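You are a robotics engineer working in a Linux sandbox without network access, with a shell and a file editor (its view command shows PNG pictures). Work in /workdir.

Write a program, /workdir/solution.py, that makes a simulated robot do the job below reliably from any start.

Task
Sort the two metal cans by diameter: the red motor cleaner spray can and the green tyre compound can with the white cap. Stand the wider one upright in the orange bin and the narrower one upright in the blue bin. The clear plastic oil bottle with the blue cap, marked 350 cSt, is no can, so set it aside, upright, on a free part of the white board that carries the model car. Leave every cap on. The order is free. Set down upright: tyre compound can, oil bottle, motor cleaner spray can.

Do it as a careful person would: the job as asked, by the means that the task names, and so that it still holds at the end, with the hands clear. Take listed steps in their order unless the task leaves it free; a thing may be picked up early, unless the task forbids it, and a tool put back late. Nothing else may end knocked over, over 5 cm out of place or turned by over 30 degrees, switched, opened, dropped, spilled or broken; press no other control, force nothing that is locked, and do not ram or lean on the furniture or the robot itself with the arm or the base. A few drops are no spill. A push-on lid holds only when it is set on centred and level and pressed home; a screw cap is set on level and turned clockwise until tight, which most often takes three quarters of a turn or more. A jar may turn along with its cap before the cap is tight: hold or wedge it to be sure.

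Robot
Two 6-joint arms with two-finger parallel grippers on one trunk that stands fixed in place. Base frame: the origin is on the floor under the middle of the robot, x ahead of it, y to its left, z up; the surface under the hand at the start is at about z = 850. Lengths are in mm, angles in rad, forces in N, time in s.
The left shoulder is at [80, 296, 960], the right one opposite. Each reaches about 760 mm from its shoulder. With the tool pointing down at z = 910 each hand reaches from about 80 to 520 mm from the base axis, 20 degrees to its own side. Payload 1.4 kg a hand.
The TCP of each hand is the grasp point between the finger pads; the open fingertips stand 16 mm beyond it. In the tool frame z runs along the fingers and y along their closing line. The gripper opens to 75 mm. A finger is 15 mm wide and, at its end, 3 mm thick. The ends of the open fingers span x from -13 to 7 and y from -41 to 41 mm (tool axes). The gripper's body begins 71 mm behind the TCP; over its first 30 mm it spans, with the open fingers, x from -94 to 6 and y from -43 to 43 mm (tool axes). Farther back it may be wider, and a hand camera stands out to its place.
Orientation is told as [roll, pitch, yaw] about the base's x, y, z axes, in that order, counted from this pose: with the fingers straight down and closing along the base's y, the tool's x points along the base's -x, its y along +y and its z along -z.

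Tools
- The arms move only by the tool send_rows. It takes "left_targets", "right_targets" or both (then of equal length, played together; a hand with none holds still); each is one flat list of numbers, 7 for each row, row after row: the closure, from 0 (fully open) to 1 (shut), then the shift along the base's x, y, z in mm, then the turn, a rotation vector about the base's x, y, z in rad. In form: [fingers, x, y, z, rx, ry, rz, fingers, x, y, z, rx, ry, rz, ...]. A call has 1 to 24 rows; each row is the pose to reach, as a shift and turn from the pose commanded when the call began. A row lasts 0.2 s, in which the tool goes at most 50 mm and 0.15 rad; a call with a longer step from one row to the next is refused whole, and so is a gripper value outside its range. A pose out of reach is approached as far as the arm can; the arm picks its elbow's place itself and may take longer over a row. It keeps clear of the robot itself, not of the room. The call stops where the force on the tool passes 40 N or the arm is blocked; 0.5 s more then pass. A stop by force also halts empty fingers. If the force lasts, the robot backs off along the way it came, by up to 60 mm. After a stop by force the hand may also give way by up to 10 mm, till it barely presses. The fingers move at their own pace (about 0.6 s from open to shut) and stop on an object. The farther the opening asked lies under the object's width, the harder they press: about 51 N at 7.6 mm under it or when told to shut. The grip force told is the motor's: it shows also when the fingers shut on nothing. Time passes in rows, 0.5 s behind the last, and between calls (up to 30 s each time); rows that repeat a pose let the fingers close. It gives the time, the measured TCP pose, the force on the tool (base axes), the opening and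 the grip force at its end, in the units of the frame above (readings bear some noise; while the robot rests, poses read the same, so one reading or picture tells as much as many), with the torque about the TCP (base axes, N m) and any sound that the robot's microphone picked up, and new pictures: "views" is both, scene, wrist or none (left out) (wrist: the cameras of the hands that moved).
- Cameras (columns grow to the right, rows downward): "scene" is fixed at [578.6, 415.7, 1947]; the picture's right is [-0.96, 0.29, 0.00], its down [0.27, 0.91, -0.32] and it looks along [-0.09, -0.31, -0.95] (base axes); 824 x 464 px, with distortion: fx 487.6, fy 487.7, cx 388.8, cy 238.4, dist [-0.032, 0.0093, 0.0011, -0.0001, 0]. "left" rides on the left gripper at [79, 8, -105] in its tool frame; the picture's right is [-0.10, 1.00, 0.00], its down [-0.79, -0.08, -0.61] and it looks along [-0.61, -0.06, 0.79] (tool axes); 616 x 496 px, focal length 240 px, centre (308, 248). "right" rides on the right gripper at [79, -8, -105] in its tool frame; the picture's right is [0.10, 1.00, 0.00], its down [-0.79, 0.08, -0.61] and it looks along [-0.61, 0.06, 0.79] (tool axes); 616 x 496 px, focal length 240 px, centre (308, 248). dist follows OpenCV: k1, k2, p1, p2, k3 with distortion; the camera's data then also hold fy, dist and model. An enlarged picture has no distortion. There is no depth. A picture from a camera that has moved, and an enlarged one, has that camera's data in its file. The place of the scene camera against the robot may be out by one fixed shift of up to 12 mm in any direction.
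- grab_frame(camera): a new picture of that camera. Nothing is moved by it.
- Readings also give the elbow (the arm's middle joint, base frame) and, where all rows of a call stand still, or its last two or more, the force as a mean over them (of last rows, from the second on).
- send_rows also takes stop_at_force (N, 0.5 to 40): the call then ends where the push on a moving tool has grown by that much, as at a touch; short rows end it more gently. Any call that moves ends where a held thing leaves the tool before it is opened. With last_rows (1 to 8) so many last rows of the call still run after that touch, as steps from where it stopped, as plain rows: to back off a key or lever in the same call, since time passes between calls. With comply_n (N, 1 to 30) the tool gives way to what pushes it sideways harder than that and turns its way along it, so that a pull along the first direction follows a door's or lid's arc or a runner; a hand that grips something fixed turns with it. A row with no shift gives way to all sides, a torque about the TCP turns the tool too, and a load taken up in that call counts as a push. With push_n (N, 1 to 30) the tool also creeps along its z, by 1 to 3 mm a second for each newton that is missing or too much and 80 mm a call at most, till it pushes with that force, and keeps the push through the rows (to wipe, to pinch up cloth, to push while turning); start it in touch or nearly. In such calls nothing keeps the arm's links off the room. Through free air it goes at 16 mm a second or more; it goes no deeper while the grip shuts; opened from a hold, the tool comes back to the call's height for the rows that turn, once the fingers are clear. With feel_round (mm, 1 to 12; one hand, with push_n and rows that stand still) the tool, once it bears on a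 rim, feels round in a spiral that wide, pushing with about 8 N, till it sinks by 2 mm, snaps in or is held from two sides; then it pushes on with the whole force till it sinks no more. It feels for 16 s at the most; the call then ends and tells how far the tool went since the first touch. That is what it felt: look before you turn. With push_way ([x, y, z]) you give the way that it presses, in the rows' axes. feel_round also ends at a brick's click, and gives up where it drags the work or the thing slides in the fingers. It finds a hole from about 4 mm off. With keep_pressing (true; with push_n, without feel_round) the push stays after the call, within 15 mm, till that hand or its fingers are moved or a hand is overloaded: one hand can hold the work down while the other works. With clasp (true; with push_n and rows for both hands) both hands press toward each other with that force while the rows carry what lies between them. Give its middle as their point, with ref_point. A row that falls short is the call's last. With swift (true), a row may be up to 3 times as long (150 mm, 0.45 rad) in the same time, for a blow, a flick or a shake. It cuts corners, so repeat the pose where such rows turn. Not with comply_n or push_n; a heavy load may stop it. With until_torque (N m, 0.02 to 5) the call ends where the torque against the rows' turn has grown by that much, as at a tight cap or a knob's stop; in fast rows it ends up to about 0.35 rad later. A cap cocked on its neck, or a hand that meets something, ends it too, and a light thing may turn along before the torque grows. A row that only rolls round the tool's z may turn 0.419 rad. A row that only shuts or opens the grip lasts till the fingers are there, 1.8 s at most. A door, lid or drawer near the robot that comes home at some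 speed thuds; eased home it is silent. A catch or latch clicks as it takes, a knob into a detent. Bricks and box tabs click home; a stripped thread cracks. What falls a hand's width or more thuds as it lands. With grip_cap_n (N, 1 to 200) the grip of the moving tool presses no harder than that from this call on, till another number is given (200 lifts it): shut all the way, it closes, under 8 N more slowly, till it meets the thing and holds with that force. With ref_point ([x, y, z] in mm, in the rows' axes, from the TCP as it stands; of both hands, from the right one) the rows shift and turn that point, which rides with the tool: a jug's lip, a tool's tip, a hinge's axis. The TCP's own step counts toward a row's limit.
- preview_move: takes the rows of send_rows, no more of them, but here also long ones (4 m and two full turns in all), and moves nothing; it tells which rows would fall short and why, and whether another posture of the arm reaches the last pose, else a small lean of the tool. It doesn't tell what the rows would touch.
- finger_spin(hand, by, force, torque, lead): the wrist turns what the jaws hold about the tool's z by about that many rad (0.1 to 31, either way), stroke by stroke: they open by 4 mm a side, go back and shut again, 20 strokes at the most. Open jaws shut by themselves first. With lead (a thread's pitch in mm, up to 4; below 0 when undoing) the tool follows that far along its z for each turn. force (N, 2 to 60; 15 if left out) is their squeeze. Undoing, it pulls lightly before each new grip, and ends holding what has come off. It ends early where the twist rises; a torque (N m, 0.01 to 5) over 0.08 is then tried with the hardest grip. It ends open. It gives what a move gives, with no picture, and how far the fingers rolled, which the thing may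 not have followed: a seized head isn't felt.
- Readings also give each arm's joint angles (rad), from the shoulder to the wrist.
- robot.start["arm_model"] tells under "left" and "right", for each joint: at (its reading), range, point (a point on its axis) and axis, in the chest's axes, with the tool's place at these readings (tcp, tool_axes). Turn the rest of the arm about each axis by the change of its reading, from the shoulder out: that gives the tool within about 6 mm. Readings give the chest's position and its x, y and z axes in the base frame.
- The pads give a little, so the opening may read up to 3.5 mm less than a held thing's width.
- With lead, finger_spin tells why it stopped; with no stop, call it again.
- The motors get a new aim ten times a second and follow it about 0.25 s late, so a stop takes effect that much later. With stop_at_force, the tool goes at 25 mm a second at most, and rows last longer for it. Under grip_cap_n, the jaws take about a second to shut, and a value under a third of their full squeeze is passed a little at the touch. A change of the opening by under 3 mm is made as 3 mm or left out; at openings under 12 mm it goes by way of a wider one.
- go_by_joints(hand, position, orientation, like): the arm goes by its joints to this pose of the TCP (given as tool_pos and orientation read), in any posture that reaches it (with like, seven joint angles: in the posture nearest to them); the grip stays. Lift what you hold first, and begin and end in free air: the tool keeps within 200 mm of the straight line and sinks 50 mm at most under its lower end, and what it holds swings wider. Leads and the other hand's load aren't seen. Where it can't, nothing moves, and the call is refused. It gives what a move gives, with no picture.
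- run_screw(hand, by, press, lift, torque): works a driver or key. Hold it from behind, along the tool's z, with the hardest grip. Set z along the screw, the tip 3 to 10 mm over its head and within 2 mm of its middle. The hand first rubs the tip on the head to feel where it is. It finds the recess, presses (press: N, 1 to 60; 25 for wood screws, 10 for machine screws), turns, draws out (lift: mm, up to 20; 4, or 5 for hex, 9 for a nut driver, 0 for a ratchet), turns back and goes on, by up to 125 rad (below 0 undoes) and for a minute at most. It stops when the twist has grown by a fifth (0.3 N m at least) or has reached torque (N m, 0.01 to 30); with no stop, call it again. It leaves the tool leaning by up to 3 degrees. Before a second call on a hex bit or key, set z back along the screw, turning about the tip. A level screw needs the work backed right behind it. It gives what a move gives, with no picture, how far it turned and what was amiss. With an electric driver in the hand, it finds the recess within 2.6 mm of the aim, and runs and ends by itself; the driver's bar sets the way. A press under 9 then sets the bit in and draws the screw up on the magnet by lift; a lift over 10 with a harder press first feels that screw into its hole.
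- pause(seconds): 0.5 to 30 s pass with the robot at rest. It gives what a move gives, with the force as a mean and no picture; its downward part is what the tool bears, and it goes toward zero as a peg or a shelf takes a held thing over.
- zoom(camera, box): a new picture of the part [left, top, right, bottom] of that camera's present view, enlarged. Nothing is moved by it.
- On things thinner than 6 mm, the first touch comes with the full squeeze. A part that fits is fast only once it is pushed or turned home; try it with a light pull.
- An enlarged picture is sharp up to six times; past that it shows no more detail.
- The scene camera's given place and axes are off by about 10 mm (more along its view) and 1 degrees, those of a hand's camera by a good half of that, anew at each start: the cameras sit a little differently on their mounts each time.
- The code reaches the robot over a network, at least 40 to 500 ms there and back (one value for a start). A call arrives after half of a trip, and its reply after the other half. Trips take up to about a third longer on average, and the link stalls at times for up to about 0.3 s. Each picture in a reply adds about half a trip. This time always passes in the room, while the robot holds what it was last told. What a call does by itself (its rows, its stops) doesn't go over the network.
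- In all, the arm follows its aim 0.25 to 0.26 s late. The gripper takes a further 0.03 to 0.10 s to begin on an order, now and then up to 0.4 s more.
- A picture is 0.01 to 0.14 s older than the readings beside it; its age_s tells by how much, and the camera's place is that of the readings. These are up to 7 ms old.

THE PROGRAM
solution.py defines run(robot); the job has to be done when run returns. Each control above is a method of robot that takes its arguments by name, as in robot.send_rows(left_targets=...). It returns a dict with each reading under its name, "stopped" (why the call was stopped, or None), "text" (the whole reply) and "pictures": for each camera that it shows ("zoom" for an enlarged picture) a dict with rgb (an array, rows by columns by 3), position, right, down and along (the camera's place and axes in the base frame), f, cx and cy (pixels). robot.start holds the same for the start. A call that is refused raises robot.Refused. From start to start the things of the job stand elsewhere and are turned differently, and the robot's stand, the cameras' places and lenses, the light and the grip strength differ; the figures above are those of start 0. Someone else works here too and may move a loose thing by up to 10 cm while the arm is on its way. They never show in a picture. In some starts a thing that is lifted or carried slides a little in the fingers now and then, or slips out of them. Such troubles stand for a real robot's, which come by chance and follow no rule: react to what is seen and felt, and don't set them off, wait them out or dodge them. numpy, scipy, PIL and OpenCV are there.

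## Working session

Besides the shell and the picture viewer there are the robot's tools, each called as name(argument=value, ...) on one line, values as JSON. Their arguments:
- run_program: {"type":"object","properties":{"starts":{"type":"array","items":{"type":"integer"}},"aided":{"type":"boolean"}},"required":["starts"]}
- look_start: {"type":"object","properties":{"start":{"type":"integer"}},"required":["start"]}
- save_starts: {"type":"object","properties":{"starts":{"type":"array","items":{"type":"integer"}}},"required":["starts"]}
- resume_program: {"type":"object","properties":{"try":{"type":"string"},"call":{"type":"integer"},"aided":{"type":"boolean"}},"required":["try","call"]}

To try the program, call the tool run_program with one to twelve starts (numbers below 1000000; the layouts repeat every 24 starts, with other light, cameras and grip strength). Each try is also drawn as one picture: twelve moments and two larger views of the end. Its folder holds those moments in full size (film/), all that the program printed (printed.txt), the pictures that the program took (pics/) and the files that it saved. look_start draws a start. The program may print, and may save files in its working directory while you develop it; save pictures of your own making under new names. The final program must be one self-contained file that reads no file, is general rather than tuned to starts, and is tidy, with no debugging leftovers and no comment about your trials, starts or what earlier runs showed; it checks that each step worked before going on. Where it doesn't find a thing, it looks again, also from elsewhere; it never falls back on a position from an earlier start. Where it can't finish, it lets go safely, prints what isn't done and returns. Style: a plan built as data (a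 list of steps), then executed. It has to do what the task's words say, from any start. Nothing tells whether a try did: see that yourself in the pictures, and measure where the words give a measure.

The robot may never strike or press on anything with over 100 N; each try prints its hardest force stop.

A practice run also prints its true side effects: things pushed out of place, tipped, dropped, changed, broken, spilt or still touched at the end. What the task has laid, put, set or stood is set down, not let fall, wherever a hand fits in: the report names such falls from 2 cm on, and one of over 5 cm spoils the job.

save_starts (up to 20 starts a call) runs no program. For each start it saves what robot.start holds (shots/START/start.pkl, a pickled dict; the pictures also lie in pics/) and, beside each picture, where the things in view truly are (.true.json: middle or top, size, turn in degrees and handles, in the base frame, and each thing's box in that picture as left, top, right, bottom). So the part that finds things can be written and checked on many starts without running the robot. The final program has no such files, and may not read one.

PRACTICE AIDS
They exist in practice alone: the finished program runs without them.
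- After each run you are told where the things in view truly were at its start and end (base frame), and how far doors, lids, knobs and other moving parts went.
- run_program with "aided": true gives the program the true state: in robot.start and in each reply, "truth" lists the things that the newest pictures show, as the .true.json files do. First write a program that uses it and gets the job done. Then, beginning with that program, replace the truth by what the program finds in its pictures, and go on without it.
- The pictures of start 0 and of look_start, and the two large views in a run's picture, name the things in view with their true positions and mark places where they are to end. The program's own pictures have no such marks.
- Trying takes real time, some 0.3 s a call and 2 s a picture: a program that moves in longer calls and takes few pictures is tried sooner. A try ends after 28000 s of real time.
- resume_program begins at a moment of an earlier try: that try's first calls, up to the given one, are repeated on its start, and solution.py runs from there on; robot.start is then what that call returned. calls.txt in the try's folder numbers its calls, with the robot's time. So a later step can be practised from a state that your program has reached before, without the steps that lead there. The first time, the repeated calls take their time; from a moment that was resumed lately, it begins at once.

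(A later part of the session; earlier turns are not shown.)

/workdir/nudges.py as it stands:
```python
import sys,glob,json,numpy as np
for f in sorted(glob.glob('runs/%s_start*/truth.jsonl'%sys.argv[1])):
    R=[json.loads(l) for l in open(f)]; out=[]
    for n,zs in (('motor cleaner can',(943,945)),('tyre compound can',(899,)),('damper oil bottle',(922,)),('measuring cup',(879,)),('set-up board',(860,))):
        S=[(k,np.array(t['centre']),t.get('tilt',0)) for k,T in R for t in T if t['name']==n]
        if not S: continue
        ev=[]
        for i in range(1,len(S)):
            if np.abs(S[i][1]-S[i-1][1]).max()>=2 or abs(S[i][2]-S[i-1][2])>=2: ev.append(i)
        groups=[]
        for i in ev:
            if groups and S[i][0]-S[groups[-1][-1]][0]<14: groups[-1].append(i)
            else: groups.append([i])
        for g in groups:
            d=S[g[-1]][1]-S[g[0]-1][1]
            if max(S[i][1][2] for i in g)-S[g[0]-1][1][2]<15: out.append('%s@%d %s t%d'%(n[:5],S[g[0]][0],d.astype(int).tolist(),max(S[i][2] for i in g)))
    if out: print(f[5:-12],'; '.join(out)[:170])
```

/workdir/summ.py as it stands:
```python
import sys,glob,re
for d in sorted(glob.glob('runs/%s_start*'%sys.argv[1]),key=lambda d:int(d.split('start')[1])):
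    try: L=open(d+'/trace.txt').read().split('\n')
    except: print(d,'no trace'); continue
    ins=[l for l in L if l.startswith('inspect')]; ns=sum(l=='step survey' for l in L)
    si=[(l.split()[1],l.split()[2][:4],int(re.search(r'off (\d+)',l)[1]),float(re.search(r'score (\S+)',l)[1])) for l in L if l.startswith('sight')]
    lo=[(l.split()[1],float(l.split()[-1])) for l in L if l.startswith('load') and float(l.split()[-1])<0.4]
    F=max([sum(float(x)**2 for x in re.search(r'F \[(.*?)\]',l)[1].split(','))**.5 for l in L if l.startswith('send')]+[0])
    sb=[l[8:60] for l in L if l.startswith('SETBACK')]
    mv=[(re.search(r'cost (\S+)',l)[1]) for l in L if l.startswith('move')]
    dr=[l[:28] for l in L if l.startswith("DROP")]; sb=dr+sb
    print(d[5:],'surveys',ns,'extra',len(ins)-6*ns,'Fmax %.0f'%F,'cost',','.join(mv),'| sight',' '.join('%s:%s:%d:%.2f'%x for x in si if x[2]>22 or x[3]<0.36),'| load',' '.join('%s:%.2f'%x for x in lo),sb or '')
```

run_program(starts=[144,145,146,147,148,149,150,151,152,153,156], aided=true)

```text
start 144: the program ran to its end; ended at 276 s after 171 calls; force stops 0; side effects: none; picture: runs/036_start144/film.png
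truly, at the start (base frame, mm): tyre compound can middle [527.0, -30.0, 897.0], turned -90.0 degrees; parts bin middle [376.0, -71.0, 875.0], turned 170.0 degrees; damper oil bottle middle [482.0, 118.0, 905.0], turned -22.0 degrees; set-up board middle [808.0, 150.0, 860.0], turned -90.0 degrees; motor cleaner can middle [436.0, 276.0, 939.0], turned 75.0 degrees; parts bin middle [412.0, 442.0, 875.0], turned 19.0 degrees; measuring cup middle [380.0, 170.0, 879.0], turned -90.0 degrees; oil bottle cap middle [482.0, 118.0, 955.0], turned -22.0 degrees; dusting brush middle [638.0, -344.0, 858.0], turned -20.0 degrees; spur gear middle [660.0, -204.0, 859.0], turned -90.0 degrees; parts tray middle [660.0, -180.0, 863.0], turned -90.0 degrees; spur gear middle [660.0, -154.0, 859.0], turned -90.0 degrees; dauber cap middle [526.0, -30.0, 907.0], turned -90.0 degrees; rear axle middle [649.0, 142.0, 904.0], turned to 0.0 degrees (shut 0.0, open 360.0); sponge middle [750.0, -450.0, 869.0]; tyres drawer middle [481.0, -450.0, 519.0], slid to 0.0 (shut 0.0, open 380.0)
truly, at the end (base frame, mm): tyre compound can middle [381.0, -78.0, 899.0], turned -71.0 degrees; parts bin middle [378.0, -74.0, 875.0], turned 170.0 degrees; damper oil bottle middle [659.0, 254.0, 922.0], turned -21.0 degrees; set-up board middle [808.0, 150.0, 860.0], turned -90.0 degrees; motor cleaner can middle [419.0, 445.0, 943.0], turned 97.0 degrees; parts bin middle [416.0, 444.0, 875.0], turned 19.0 degrees; spray button middle [419.0, 445.0, 1041.0], slid to -0.0 (shut 0.0, open 3.0)
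truly, parts that move: rear axle turns from 0 (shut) to 360 (open) degrees: 0 at the start, 0 to 0 on the way, 0 at the end; tyres drawer slides from 0 (shut) to 380 (open) mm: 0 at the start, 0 to 0 on the way, 0 at the end; spray button slides from 0 (shut) to 3 (open) mm: -0 at the start, -0 to -0 on the way, -0 at the end; wheel hub turns from 0 (shut) to 360 (open) degrees: 0 at the start, 0 to 0 on the way, 0 at the end; pinion gear turns from 0 (shut) to 360 (open) degrees: -0 at the start, -0 to -0 on the way, -0 at the end
Done: the tyre compound can (53 mm across) stands in its place, the blue bin.
Done: the motor cleaner spray can (66 mm across) stands in its place, the orange bin.
Done: the oil bottle (37 mm across) stands in its place, the white board.

start 145: the program ran to its end; ended at 319 s after 183 calls; force stops 0; side effects: none; picture: runs/036_start145/film.png
truly, at the start (base frame, mm): tyre compound can middle [527.0, -30.0, 897.0], turned -90.0 degrees; parts bin middle [376.0, -67.0, 875.0], turned 18.0 degrees; damper oil bottle middle [516.0, 64.0, 905.0], turned -11.0 degrees; set-up board middle [808.0, 150.0, 860.0], turned -90.0 degrees; motor cleaner can middle [499.0, 293.0, 939.0], turned 123.0 degrees; parts bin middle [441.0, 436.0, 875.0], turned 74.0 degrees; measuring cup middle [380.0, 170.0, 879.0], turned -90.0 degrees; spray button middle [499.0, 293.0, 1037.0], slid to -0.0 (shut 0.0, open 3.0); dusting brush middle [638.0, -344.0, 858.0], turned -20.0 degrees; spur gear middle [660.0, -204.0, 859.0], turned -90.0 degrees; parts tray middle [660.0, -180.0, 863.0], turned -90.0 degrees; tools drawer middle [481.0, -450.0, 652.0], slid to 0.0 (shut 0.0, open 380.0); dauber cap middle [526.0, -30.0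, 907.0], turned -90.0 degrees; spur gear middle [660.0, -154.0, 859.0], turned -90.0 degrees; oil bottle cap middle [516.0, 64.0, 955.0], turned -11.0 degrees; rear axle middle [649.0, 142.0, 904.0], turned to 0.0 degrees (shut 0.0, open 360.0)
truly, at the end (base frame, mm): tyre compound can middle [383.0, -64.0, 899.0], turned -89.0 degrees; parts bin middle [379.0, -64.0, 875.0], turned 18.0 degrees; damper oil bottle middle [654.0, 254.0, 922.0], turned -10.0 degrees; set-up board middle [808.0, 150.0, 860.0], turned -90.0 degrees; motor cleaner can middle [448.0, 436.0, 943.0], turned 145.0 degrees; parts bin middle [445.0, 437.0, 875.0], turned 74.0 degrees; spray button middle [448.0, 436.0, 1041.0], slid to -0.0 (shut 0.0, open 3.0)
truly, parts that move: spray button slides from 0 (shut) to 3 (open) mm: -0 at the start, -0 to -0 on the way, -0 at the end; tools drawer slides from 0 (shut) to 380 (open) mm: 0 at the start, 0 to 0 on the way, 0 at the end; rear axle turns from 0 (shut) to 360 (open) degrees: 0 at the start, 0 to 0 on the way, 0 at the end; wheel hub turns from 0 (shut) to 360 (open) degrees: 0 at the start, 0 to 0 on the way, 0 at the end; pinion gear turns from 0 (shut) to 360 (open) degrees: -0 at the start, -0 to -0 on the way, -0 at the end; lap timer reset key slides from 0 (shut) to 1 (open) mm: -0 at the start, -0 to -0 on the way, -0 at the end
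Done: the tyre compound can (54 mm across) stands in its place, the blue bin.
Done: the motor cleaner spray can (66 mm across) stands in its place, the orange bin.
Done: the oil bottle (38 mm across) stands in its place, the white board.

start 146: the program ran to its end; ended at 230 s after 173 calls; force stops 0; side effects: none; picture: runs/036_start146/film.png
truly, at the start (base frame, mm): tyre compound can middle [527.0, -80.0, 897.0], turned -90.0 degrees; parts bin middle [345.0, -77.0, 875.0], turned 155.0 degrees; damper oil bottle middle [527.0, 60.0, 905.0], turned 129.0 degrees; set-up board middle [808.0, 100.0, 860.0], turned -90.0 degrees; motor cleaner can middle [516.0, 145.0, 939.0], turned 8.0 degrees; parts bin middle [350.0, 278.0, 875.0], turned 164.0 degrees; measuring cup middle [380.0, 120.0, 879.0], turned -90.0 degrees; spray button middle [516.0, 145.0, 1037.0], slid to -0.0 (shut 0.0, open 3.0); cleaning swab middle [715.0, 352.0, 855.0], turned -22.0 degrees; oil bottle cap middle [527.0, 60.0, 955.0], turned 129.0 degrees; dauber cap middle [526.0, -80.0, 907.0], turned -90.0 degrees; rear axle middle [649.0, 92.0, 904.0], turned to 0.0 degrees (shut 0.0, open 360.0); battery pack middle [650.0, 520.0, 862.0], turned -83.0 degrees; spur gear middle [660.0, -254.0, 859.0], turned -90.0 degrees; dusting brush middle [638.0, -394.0, 858.0], turned -20.0 degrees; parts tray middle [660.0, -230.0, 863.0], turned -90.0 degrees
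truly, at the end (base frame, mm): tyre compound can middle [351.0, -74.0, 899.0], turned -121.0 degrees; parts bin middle [347.0, -75.0, 875.0], turned 155.0 degrees; damper oil bottle middle [653.0, 209.0, 922.0], turned 130.0 degrees; set-up board middle [808.0, 100.0, 860.0], turned -90.0 degrees; motor cleaner can middle [357.0, 275.0, 943.0], turned 31.0 degrees; parts bin middle [354.0, 277.0, 875.0], turned 164.0 degrees; spray button middle [357.0, 275.0, 1041.0], slid to -0.0 (shut 0.0, open 3.0)
truly, parts that move: spray button slides from 0 (shut) to 3 (open) mm: -0 at the start, -0 to -0 on the way, -0 at the end; rear axle turns from 0 (shut) to 360 (open) degrees: 0 at the start, 0 to 0 on the way, 0 at the end; wheel hub turns from 0 (shut) to 360 (open) degrees: 0 at the start, 0 to 0 on the way, 0 at the end; pinion gear turns from 0 (shut) to 360 (open) degrees: -0 at the start, -0 to -0 on the way, -0 at the end
Setback: the left hand fell 50 mm short.
Done: the tyre compound can (54 mm across) stands in its place, the blue bin.
Done: the motor cleaner spray can (67 mm across) stands in its place, the orange bin.
Done: the oil bottle (38 mm across) stands in its place, the white board.

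start 147: the simulator could not run this start; take another

start 148: the program ran to its end; ended at 231 s after 168 calls; force stops 0; side effects: none; picture: runs/036_start148/film.png
truly, at the start (base frame, mm): tyre compound can middle [527.0, 20.0, 897.0], turned -90.0 degrees; parts bin middle [378.0, -91.0, 875.0], turned -142.0 degrees; damper oil bottle middle [376.0, 143.0, 905.0], turned -95.0 degrees; set-up board middle [808.0, 200.0, 860.0], turned -90.0 degrees; motor cleaner can middle [484.0, 251.0, 939.0], turned -6.0 degrees; parts bin middle [447.0, 466.0, 875.0], turned -80.0 degrees; measuring cup middle [380.0, 220.0, 879.0], turned -90.0 degrees; oil bottle cap middle [376.0, 143.0, 955.0], turned -95.0 degrees; spray button middle [484.0, 251.0, 1037.0], slid to -0.0 (shut 0.0, open 3.0); dusting brush middle [638.0, -294.0, 858.0], turned -20.0 degrees; tools drawer middle [481.0, -400.0, 652.0], slid to 0.0 (shut 0.0, open 380.0); spur gear middle [660.0, -154.0, 859.0], turned -90.0 degrees; parts tray middle [660.0, -130.0, 863.0], turned -90.0 degrees; spur gear middle [660.0, -104.0, 859.0], turned -90.0 degrees; dauber cap middle [526.0, 20.0, 907.0], turned -90.0 degrees; rear axle middle [649.0, 192.0, 904.0], turned to 0.0 degrees (shut 0.0, open 360.0)
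truly, at the end (base frame, mm): tyre compound can middle [388.0, -85.0, 899.0], turned -54.0 degrees; parts bin middle [382.0, -89.0, 875.0], turned -142.0 degrees; damper oil bottle middle [651.0, 304.0, 922.0], turned -27.0 degrees; set-up board middle [808.0, 200.0, 860.0], turned -90.0 degrees; motor cleaner can middle [455.0, 470.0, 943.0], turned 31.0 degrees; parts bin middle [455.0, 470.0, 875.0], turned -80.0 degrees; spray button middle [455.0, 470.0, 1041.0], slid to -0.0 (shut 0.0, open 3.0)
truly, parts that move: spray button slides from 0 (shut) to 3 (open) mm: -0 at the start, -0 to -0 on the way, -0 at the end; tools drawer slides from 0 (shut) to 380 (open) mm: 0 at the start, 0 to 0 on the way, 0 at the end; rear axle turns from 0 (shut) to 360 (open) degrees: 0 at the start, 0 to 0 on the way, 0 at the end; wheel hub turns from 0 (shut) to 360 (open) degrees: 0 at the start, 0 to 0 on the way, 0 at the end; pinion gear turns from 0 (shut) to 360 (open) degrees: -0 at the start, -0 to -0 on the way, -0 at the end
Done: the tyre compound can (52 mm across) stands in its place, the blue bin.
Done: the motor cleaner spray can (66 mm across) stands in its place, the orange bin.
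Done: the oil bottle (38 mm across) stands in its place, the white board.

start 149: the program ran to its end; ended at 241 s after 176 calls; force stops 0; side effects: none; picture: runs/036_start149/film.png
truly, at the start (base frame, mm): tyre compound can middle [527.0, -80.0, 897.0], turned -90.0 degrees; parts bin middle [331.0, -144.0, 875.0], turned 178.0 degrees; damper oil bottle middle [374.0, 35.0, 905.0], turned -119.0 degrees; set-up board middle [808.0, 100.0, 860.0], turned -90.0 degrees; motor cleaner can middle [517.0, 278.0, 939.0], turned -54.0 degrees; parts bin middle [374.0, 279.0, 875.0], turned 38.0 degrees; spray button middle [517.0, 278.0, 1037.0], slid to -0.0 (shut 0.0, open 3.0); dauber cap middle [526.0, -80.0, 907.0], turned -90.0 degrees; spur gear middle [660.0, -254.0, 859.0], turned -90.0 degrees; dusting brush middle [638.0, -394.0, 858.0], turned -20.0 degrees; parts tray middle [660.0, -230.0, 863.0], turned -90.0 degrees; spur gear middle [660.0, -204.0, 859.0], turned -90.0 degrees; measuring cup middle [380.0, 120.0, 879.0], turned -90.0 degrees; battery pack middle [650.0, 520.0, 862.0], turned -83.0 degrees; tools drawer middle [481.0, -500.0, 652.0], slid to 0.0 (shut 0.0, open 380.0); oil bottle cap middle [374.0, 35.0, 955.0], turned -119.0 degrees
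truly, at the end (base frame, mm): tyre compound can middle [337.0, -143.0, 899.0], turned -95.0 degrees; parts bin middle [334.0, -143.0, 875.0], turned 178.0 degrees; damper oil bottle middle [650.0, 198.0, 922.0], turned -92.0 degrees; set-up board middle [808.0, 100.0, 860.0], turned -90.0 degrees; motor cleaner can middle [384.0, 278.0, 943.0], turned -45.0 degrees; parts bin middle [382.0, 278.0, 875.0], turned 37.0 degrees; spray button middle [384.0, 278.0, 1041.0], slid to -0.0 (shut 0.0, open 3.0)
truly, parts that move: spray button slides from 0 (shut) to 3 (open) mm: -0 at the start, -0 to -0 on the way, -0 at the end; tools drawer slides from 0 (shut) to 380 (open) mm: 0 at the start, 0 to 0 on the way, 0 at the end; wheel hub turns from 0 (shut) to 360 (open) degrees: 0 at the start, 0 to 0 on the way, 0 at the end; pinion gear turns from 0 (shut) to 360 (open) degrees: -0 at the start, -0 to -0 on the way, -0 at the end; rear axle turns from 0 (shut) to 360 (open) degrees: 0 at the start, 0 to 0 on the way, 0 at the end
Done: the tyre compound can (54 mm across) stands in its place, the blue bin.
Done: the motor cleaner spray can (66 mm across) stands in its place, the orange bin.
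Done: the oil bottle (38 mm across) stands in its place, the white board.

start 150: the program ran to its end; ended at 255 s after 175 calls; force stops 0; side effects: none; picture: runs/036_start150/film.png
truly, at the start (base frame, mm): tyre compound can middle [527.0, -280.0, 897.0], turned -90.0 degrees; parts bin middle [439.0, -390.0, 875.0], turned 83.0 degrees; damper oil bottle middle [455.0, -100.0, 905.0], turned -41.0 degrees; set-up board middle [808.0, -100.0, 860.0], turned -90.0 degrees; motor cleaner can middle [487.0, 151.0, 939.0], turned 8.0 degrees; parts bin middle [350.0, 173.0, 875.0], turned 174.0 degrees; dauber cap middle [526.0, -280.0, 907.0], turned -90.0 degrees; spray button middle [487.0, 151.0, 1037.0], slid to -0.0 (shut 0.0, open 3.0); measuring cup middle [380.0, -80.0, 879.0], turned -90.0 degrees; battery pack middle [650.0, 320.0, 862.0], turned -83.0 degrees; oil bottle cap middle [455.0, -100.0, 955.0], turned -41.0 degrees; lap timer reset key middle [658.0, 477.0, 866.0], slid to -0.0 (shut 0.0, open 1.0); battery pack middle [718.0, 275.0, 862.0], turned -86.0 degrees; lap timer start key middle [658.0, 503.0, 866.0], slid to -0.0 (shut 0.0, open 1.0); pocket lap timer middle [670.0, 490.0, 859.0], turned -90.0 degrees; cleaning swab middle [715.0, 152.0, 855.0], turned -22.0 degrees
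truly, at the end (base frame, mm): tyre compound can middle [441.0, -393.0, 899.0], turned -180.0 degrees; parts bin middle [439.0, -390.0, 875.0], turned 83.0 degrees; damper oil bottle middle [658.0, -201.0, 922.0], turned -40.0 degrees; set-up board middle [808.0, -100.0, 860.0], turned -90.0 degrees; motor cleaner can middle [356.0, 169.0, 943.0], turned 11.0 degrees; parts bin middle [354.0, 171.0, 875.0], turned 173.0 degrees; dauber cap middle [441.0, -393.0, 909.0], turned -180.0 degrees; spray button middle [356.0, 169.0, 1041.0], slid to -0.0 (shut 0.0, open 3.0)
truly, parts that move: spray button slides from 0 (shut) to 3 (open) mm: -0 at the start, -0 to -0 on the way, -0 at the end; lap timer reset key slides from 0 (shut) to 1 (open) mm: -0 at the start, -0 to -0 on the way, -0 at the end; lap timer start key slides from 0 (shut) to 1 (open) mm: -0 at the start, -0 to -0 on the way, -0 at the end; wheel hub turns from 0 (shut) to 360 (open) degrees: 0 at the start, 0 to 0 on the way, 0 at the end; rear axle turns from 0 (shut) to 360 (open) degrees: 0 at the start, 0 to 0 on the way, 0 at the end; pinion gear turns from 0 (shut) to 360 (open) degrees: -0 at the start, -0 to -0 on the way, -0 at the end
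Done: the tyre compound can (54 mm across) stands in its place, the blue bin.
Done: the motor cleaner spray can (66 mm across) stands in its place, the orange bin.
Done: the oil bottle (39 mm across) stands in its place, the white board.

start 151: the program ran to its end; ended at 239 s after 170 calls; force stops 0; side effects: none; picture: runs/036_start151/film.png
truly, at the start (base frame, mm): tyre compound can middle [527.0, -30.0, 897.0], turned -90.0 degrees; parts bin middle [403.0, 45.0, 875.0], turned 6.0 degrees; damper oil bottle middle [533.0, 66.0, 905.0], turned -8.0 degrees; set-up board middle [808.0, 150.0, 860.0], turned -90.0 degrees; motor cleaner can middle [519.0, 275.0, 941.0], turned -1.0 degrees; parts bin middle [481.0, 386.0, 877.0], turned -102.0 degrees; measuring cup middle [380.0, 170.0, 879.0], turned -90.0 degrees; dusting brush middle [638.0, -344.0, 858.0], turned -20.0 degrees; spray button middle [515.0, 275.0, 1038.0], slid to -0.0 (shut 0.0, open 3.0); spur gear middle [660.0, -204.0, 859.0], turned -90.0 degrees; tools drawer middle [481.0, -450.0, 652.0], slid to 0.0 (shut 0.0, open 380.0); parts tray middle [660.0, -180.0, 863.0], turned -90.0 degrees; dauber cap middle [526.0, -30.0, 907.0], turned -90.0 degrees; spur gear middle [660.0, -154.0, 859.0], turned -90.0 degrees; oil bottle cap middle [531.0, 66.0, 956.0], turned -8.0 degrees; rear axle middle [649.0, 142.0, 904.0], turned to 0.0 degrees (shut 0.0, open 360.0)
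truly, at the end (base frame, mm): tyre compound can middle [407.0, 52.0, 899.0], turned -114.0 degrees; parts bin middle [406.0, 48.0, 875.0], turned 6.0 degrees; damper oil bottle middle [652.0, 261.0, 922.0], turned 49.0 degrees; set-up board middle [808.0, 150.0, 860.0], turned -90.0 degrees; motor cleaner can middle [484.0, 387.0, 945.0], turned 13.0 degrees; parts bin middle [481.0, 386.0, 877.0], turned -102.0 degrees; spray button middle [482.0, 387.0, 1043.0], slid to -0.0 (shut 0.0, open 3.0)
truly, parts that move: spray button slides from 0 (shut) to 3 (open) mm: -0 at the start, -0 to -0 on the way, -0 at the end; tools drawer slides from 0 (shut) to 380 (open) mm: 0 at the start, 0 to 0 on the way, 0 at the end; rear axle turns from 0 (shut) to 360 (open) degrees: 0 at the start, 0 to 0 on the way, 0 at the end; wheel hub turns from 0 (shut) to 360 (open) degrees: 0 at the start, 0 to 0 on the way, 0 at the end; pinion gear turns from 0 (shut) to 360 (open) degrees: -0 at the start, -0 to -0 on the way, -0 at the end
Done: the tyre compound can (52 mm across) stands in its place, the blue bin.
Done: the motor cleaner spray can (66 mm across) stands in its place, the orange bin.
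Done: the oil bottle (37 mm across) stands in its place, the white board.

start 152: the program ran to its end; ended at 302 s after 188 calls; force stops 0; side effects: none; picture: runs/036_start152/film.png
truly, at the start (base frame, mm): tyre compound can middle [527.0, -280.0, 897.0], turned -90.0 degrees; parts bin middle [356.0, -215.0, 875.0], turned 94.0 degrees; damper oil bottle middle [507.0, -150.0, 905.0], turned 90.0 degrees; set-up board middle [808.0, -100.0, 860.0], turned -90.0 degrees; motor cleaner can middle [500.0, 15.0, 939.0], turned 165.0 degrees; parts bin middle [418.0, 167.0, 875.0], turned 76.0 degrees; battery pack middle [650.0, 320.0, 862.0], turned -83.0 degrees; battery pack middle [718.0, 275.0, 862.0], turned -86.0 degrees; tools drawer middle [481.0, -700.0, 652.0], slid to 0.0 (shut 0.0, open 380.0); lap timer start key middle [658.0, 503.0, 866.0], slid to -0.0 (shut 0.0, open 1.0); pocket lap timer middle [670.0, 490.0, 859.0], turned -90.0 degrees; spray button middle [500.0, 15.0, 1037.0], slid to -0.0 (shut 0.0, open 3.0); cleaning swab middle [715.0, 152.0, 855.0], turned -22.0 degrees; dusting brush middle [638.0, -594.0, 858.0], turned -20.0 degrees; dauber cap middle [526.0, -280.0, 907.0], turned -90.0 degrees; measuring cup middle [380.0, -80.0, 879.0], turned -90.0 degrees
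truly, at the end (base frame, mm): tyre compound can middle [357.0, -214.0, 899.0], turned 0.0 degrees; parts bin middle [356.0, -215.0, 875.0], turned 94.0 degrees; damper oil bottle middle [645.0, -211.0, 922.0], turned 68.0 degrees; set-up board middle [808.0, -100.0, 860.0], turned -90.0 degrees; motor cleaner can middle [423.0, 164.0, 943.0], turned 178.0 degrees; parts bin middle [423.0, 166.0, 875.0], turned 76.0 degrees; dauber cap middle [357.0, -214.0, 909.0], turned 0.0 degrees
truly, parts that move: tools drawer slides from 0 (shut) to 380 (open) mm: 0 at the start, 0 to 0 on the way, 0 at the end; lap timer start key slides from 0 (shut) to 1 (open) mm: -0 at the start, -0 to -0 on the way, -0 at the end; spray button slides from 0 (shut) to 3 (open) mm: -0 at the start, -0 to -0 on the way, -0 at the end; rear axle turns from 0 (shut) to 360 (open) degrees: 0 at the start, 0 to 0 on the way, 0 at the end; wheel hub turns from 0 (shut) to 360 (open) degrees: 0 at the start, 0 to 0 on the way, 0 at the end; pinion gear turns from 0 (shut) to 360 (open) degrees: -0 at the start, -0 to -0 on the way, -0 at the end
Done: the tyre compound can (53 mm across) stands in its place, the blue bin.
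Done: the motor cleaner spray can (66 mm across) stands in its place, the orange bin.
Done: the oil bottle (37 mm across) stands in its place, the white board.

start 153: the program ran to its end; ended at 278 s after 177 calls; force stops 0; side effects: none; picture: runs/036_start153/film.png
truly, at the start (base frame, mm): tyre compound can middle [527.0, -280.0, 897.0], turned -90.0 degrees; parts bin middle [370.0, -381.0, 875.0], turned -129.0 degrees; damper oil bottle middle [456.0, -164.0, 905.0], turned -28.0 degrees; set-up board middle [808.0, -100.0, 860.0], turned -90.0 degrees; motor cleaner can middle [512.0, -16.0, 939.0], turned -44.0 degrees; parts bin middle [356.0, 131.0, 875.0], turned -111.0 degrees; battery pack middle [650.0, 320.0, 862.0], turned -83.0 degrees; lap timer reset key middle [658.0, 477.0, 866.0], slid to -0.0 (shut 0.0, open 1.0); battery pack middle [718.0, 275.0, 862.0], turned -86.0 degrees; lap timer start key middle [658.0, 503.0, 866.0], slid to -0.0 (shut 0.0, open 1.0); pocket lap timer middle [670.0, 490.0, 859.0], turned -90.0 degrees; tools drawer middle [481.0, -700.0, 652.0], slid to 0.0 (shut 0.0, open 380.0); cleaning swab middle [715.0, 152.0, 855.0], turned -22.0 degrees; spray button middle [512.0, -16.0, 1037.0], slid to -0.0 (shut 0.0, open 3.0); measuring cup middle [380.0, -80.0, 879.0], turned -90.0 degrees; battery pack middle [785.0, 270.0, 862.0], turned -93.0 degrees
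truly, at the end (base frame, mm): tyre compound can middle [373.0, -380.0, 899.0], turned -43.0 degrees; parts bin middle [371.0, -381.0, 875.0], turned -129.0 degrees; damper oil bottle middle [671.0, -200.0, 922.0], turned -38.0 degrees; set-up board middle [808.0, -100.0, 860.0], turned -90.0 degrees; motor cleaner can middle [363.0, 138.0, 943.0], turned -22.0 degrees; parts bin middle [360.0, 137.0, 875.0], turned -112.0 degrees; dauber cap middle [373.0, -380.0, 909.0], turned -43.0 degrees; spray button middle [363.0, 138.0, 1041.0], slid to -0.0 (shut 0.0, open 3.0)
truly, parts that move: lap timer reset key slides from 0 (shut) to 1 (open) mm: -0 at the start, -0 to -0 on the way, -0 at the end; lap timer start key slides from 0 (shut) to 1 (open) mm: -0 at the start, -0 to -0 on the way, -0 at the end; tools drawer slides from 0 (shut) to 380 (open) mm: 0 at the start, 0 to 0 on the way, 0 at the end; spray button slides from 0 (shut) to 3 (open) mm: -0 at the start, -0 to -0 on the way, -0 at the end; wheel hub turns from 0 (shut) to 360 (open) degrees: 0 at the start, 0 to 0 on the way, 0 at the end; rear axle turns from 0 (shut) to 360 (open) degrees: 0 at the start, 0 to 0 on the way, 0 at the end; pinion gear turns from 0 (shut) to 360 (open) degrees: -0 at the start, -0 to -0 on the way, -0 at the end
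Done: the tyre compound can (54 mm across) stands in its place, the blue bin.
Done: the motor cleaner spray can (66 mm across) stands in its place, the orange bin.
Done: the oil bottle (39 mm across) stands in its place, the white board.

start 156: the program ran to its end; ended at 244 s after 167 calls; force stops 0; side effects: none; picture: runs/036_start156/film.png
truly, at the start (base frame, mm): tyre compound can middle [527.0, 20.0, 897.0], turned -90.0 degrees; parts bin middle [390.0, -107.0, 875.0], turned -140.0 degrees; damper oil bottle middle [391.0, 156.0, 905.0], turned -113.0 degrees; set-up board middle [808.0, 200.0, 860.0], turned -90.0 degrees; motor cleaner can middle [519.0, 275.0, 941.0], turned 98.0 degrees; parts bin middle [400.0, 450.0, 875.0], turned 167.0 degrees; measuring cup middle [380.0, 220.0, 879.0], turned -90.0 degrees; oil bottle cap middle [391.0, 156.0, 955.0], turned -113.0 degrees; dusting brush middle [638.0, -294.0, 858.0], turned -20.0 degrees; spray button middle [514.0, 275.0, 1038.0], slid to -0.0 (shut 0.0, open 3.0); tools drawer middle [481.0, -400.0, 652.0], slid to 0.0 (shut 0.0, open 380.0); spur gear middle [660.0, -154.0, 859.0], turned -90.0 degrees; parts tray middle [660.0, -130.0, 863.0], turned -90.0 degrees; spur gear middle [660.0, -104.0, 859.0], turned -90.0 degrees; dauber cap middle [526.0, 20.0, 907.0], turned -90.0 degrees; rear axle middle [649.0, 192.0, 904.0], turned to 0.0 degrees (shut 0.0, open 360.0)
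truly, at the end (base frame, mm): tyre compound can middle [401.0, -104.0, 899.0], turned -57.0 degrees; parts bin middle [394.0, -105.0, 875.0], turned -140.0 degrees; damper oil bottle middle [657.0, 302.0, 922.0], turned -34.0 degrees; set-up board middle [808.0, 200.0, 860.0], turned -90.0 degrees; motor cleaner can middle [411.0, 454.0, 943.0], turned 119.0 degrees; parts bin middle [408.0, 454.0, 875.0], turned 167.0 degrees; spray button middle [411.0, 454.0, 1041.0], slid to -0.0 (shut 0.0, open 3.0)
truly, parts that move: spray button slides from 0 (shut) to 3 (open) mm: -0 at the start, -0 to -0 on the way, -0 at the end; tools drawer slides from 0 (shut) to 380 (open) mm: 0 at the start, 0 to 0 on the way, 0 at the end; rear axle turns from 0 (shut) to 360 (open) degrees: 0 at the start, 0 to 0 on the way, 0 at the end; wheel hub turns from 0 (shut) to 360 (open) degrees: 0 at the start, 0 to 0 on the way, 0 at the end; pinion gear turns from 0 (shut) to 360 (open) degrees: -0 at the start, -0 to -0 on the way, -0 at the end
Done: the tyre compound can (54 mm across) stands in its place, the blue bin.
Done: the motor cleaner spray can (67 mm across) stands in its place, the orange bin.
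Done: the oil bottle (38 mm across) stands in its place, the white board.
```

```bash
cd /workdir && ls && wc -l p*.py && python3 summ.py 036 && python3 nudges.py 036
```

```text
__pycache__
base.py
cands.pkl
corr.pkl
data.py
dev.py
ds.py
ed.py
ends.py
final_v1.py
keep.py
kin.py
loads.pkl
loads2.pkl
lst.py
margins.py
misses.py
mk.sh
mkds.py
mkfinal.sh
mkt.sh
mont.py
moved.py
nudges.py
old1
ov1.py
p0_head.py
p1_vision.py
p2_arm.py
p3_bench.py
p4_plan.py
p5_steps.py
p8_blind.py
p8_hook.py
p8_move.py
p9_trace.py
pics
probe.pkl
probe_touch.py
runs
shots
slips.py
solution.py
start0
story.py
summ.py
t1.py
t10.py
t11.py
t12.py
t13.py
t14.py
t15.py
t16.py
t17.out
t17.py
t18.py
t19.py
t2.py
t20.py
t21.py
t22.py
t23.py
t24.py
t25.py
t26.py
t27.py
t28.py
t29.py
t3.py
t30.py
t31.py
t32.py
t33.py
t34.py
t35.py
t36.py
t37.py
t38.py
t39.py
t4.py
t40.py
t5.py
t6.py
t7.py
t8.py
t9.py
tilt.py
truecam.pkl
v
zooms.pkl
   68 p0_head.py
  329 p1_vision.py
  393 p2_arm.py
  303 p3_bench.py
  202 p4_plan.py
  286 p5_steps.py
   18 p8_blind.py
   33 p8_hook.py
   37 p8_move.py
   86 p9_trace.py
   17 probe_touch.py
 1772 total
036_start144 surveys 4 extra 15 Fmax 9 cost 6.3,0.4,19.4 | sight  | load  
036_start145 surveys 4 extra 15 Fmax 10 cost 0.4,11.7,4.4 | sight  | load  
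036_start146 surveys 4 extra 15 Fmax 14 cost 0.9,18.9,7.9 | sight  | load  ['the left hand fell 50 mm short']
036_start148 surveys 4 extra 15 Fmax 10 cost 0.4,12.9,11.5 | sight  | load  
036_start149 surveys 4 extra 15 Fmax 13 cost 5.5,0.5,17.6 | sight  | load  
036_start150 surveys 4 extra 15 Fmax 10 cost 9.5,7.7,0.3 | sight  | load  
036_start151 surveys 4 extra 15 Fmax 14 cost 0.3,18.0,6.1 | sight  | load  
036_start152 surveys 4 extra 15 Fmax 16 cost 0.4,4.8,9.1 | sight  | load  
036_start153 surveys 4 extra 15 Fmax 17 cost 8.1,0.2,18.7 | sight 17:moto:27:0.81 | load  
036_start156 surveys 4 extra 15 Fmax 15 cost 0.4,20.0,7.5 | sight  | load  
```

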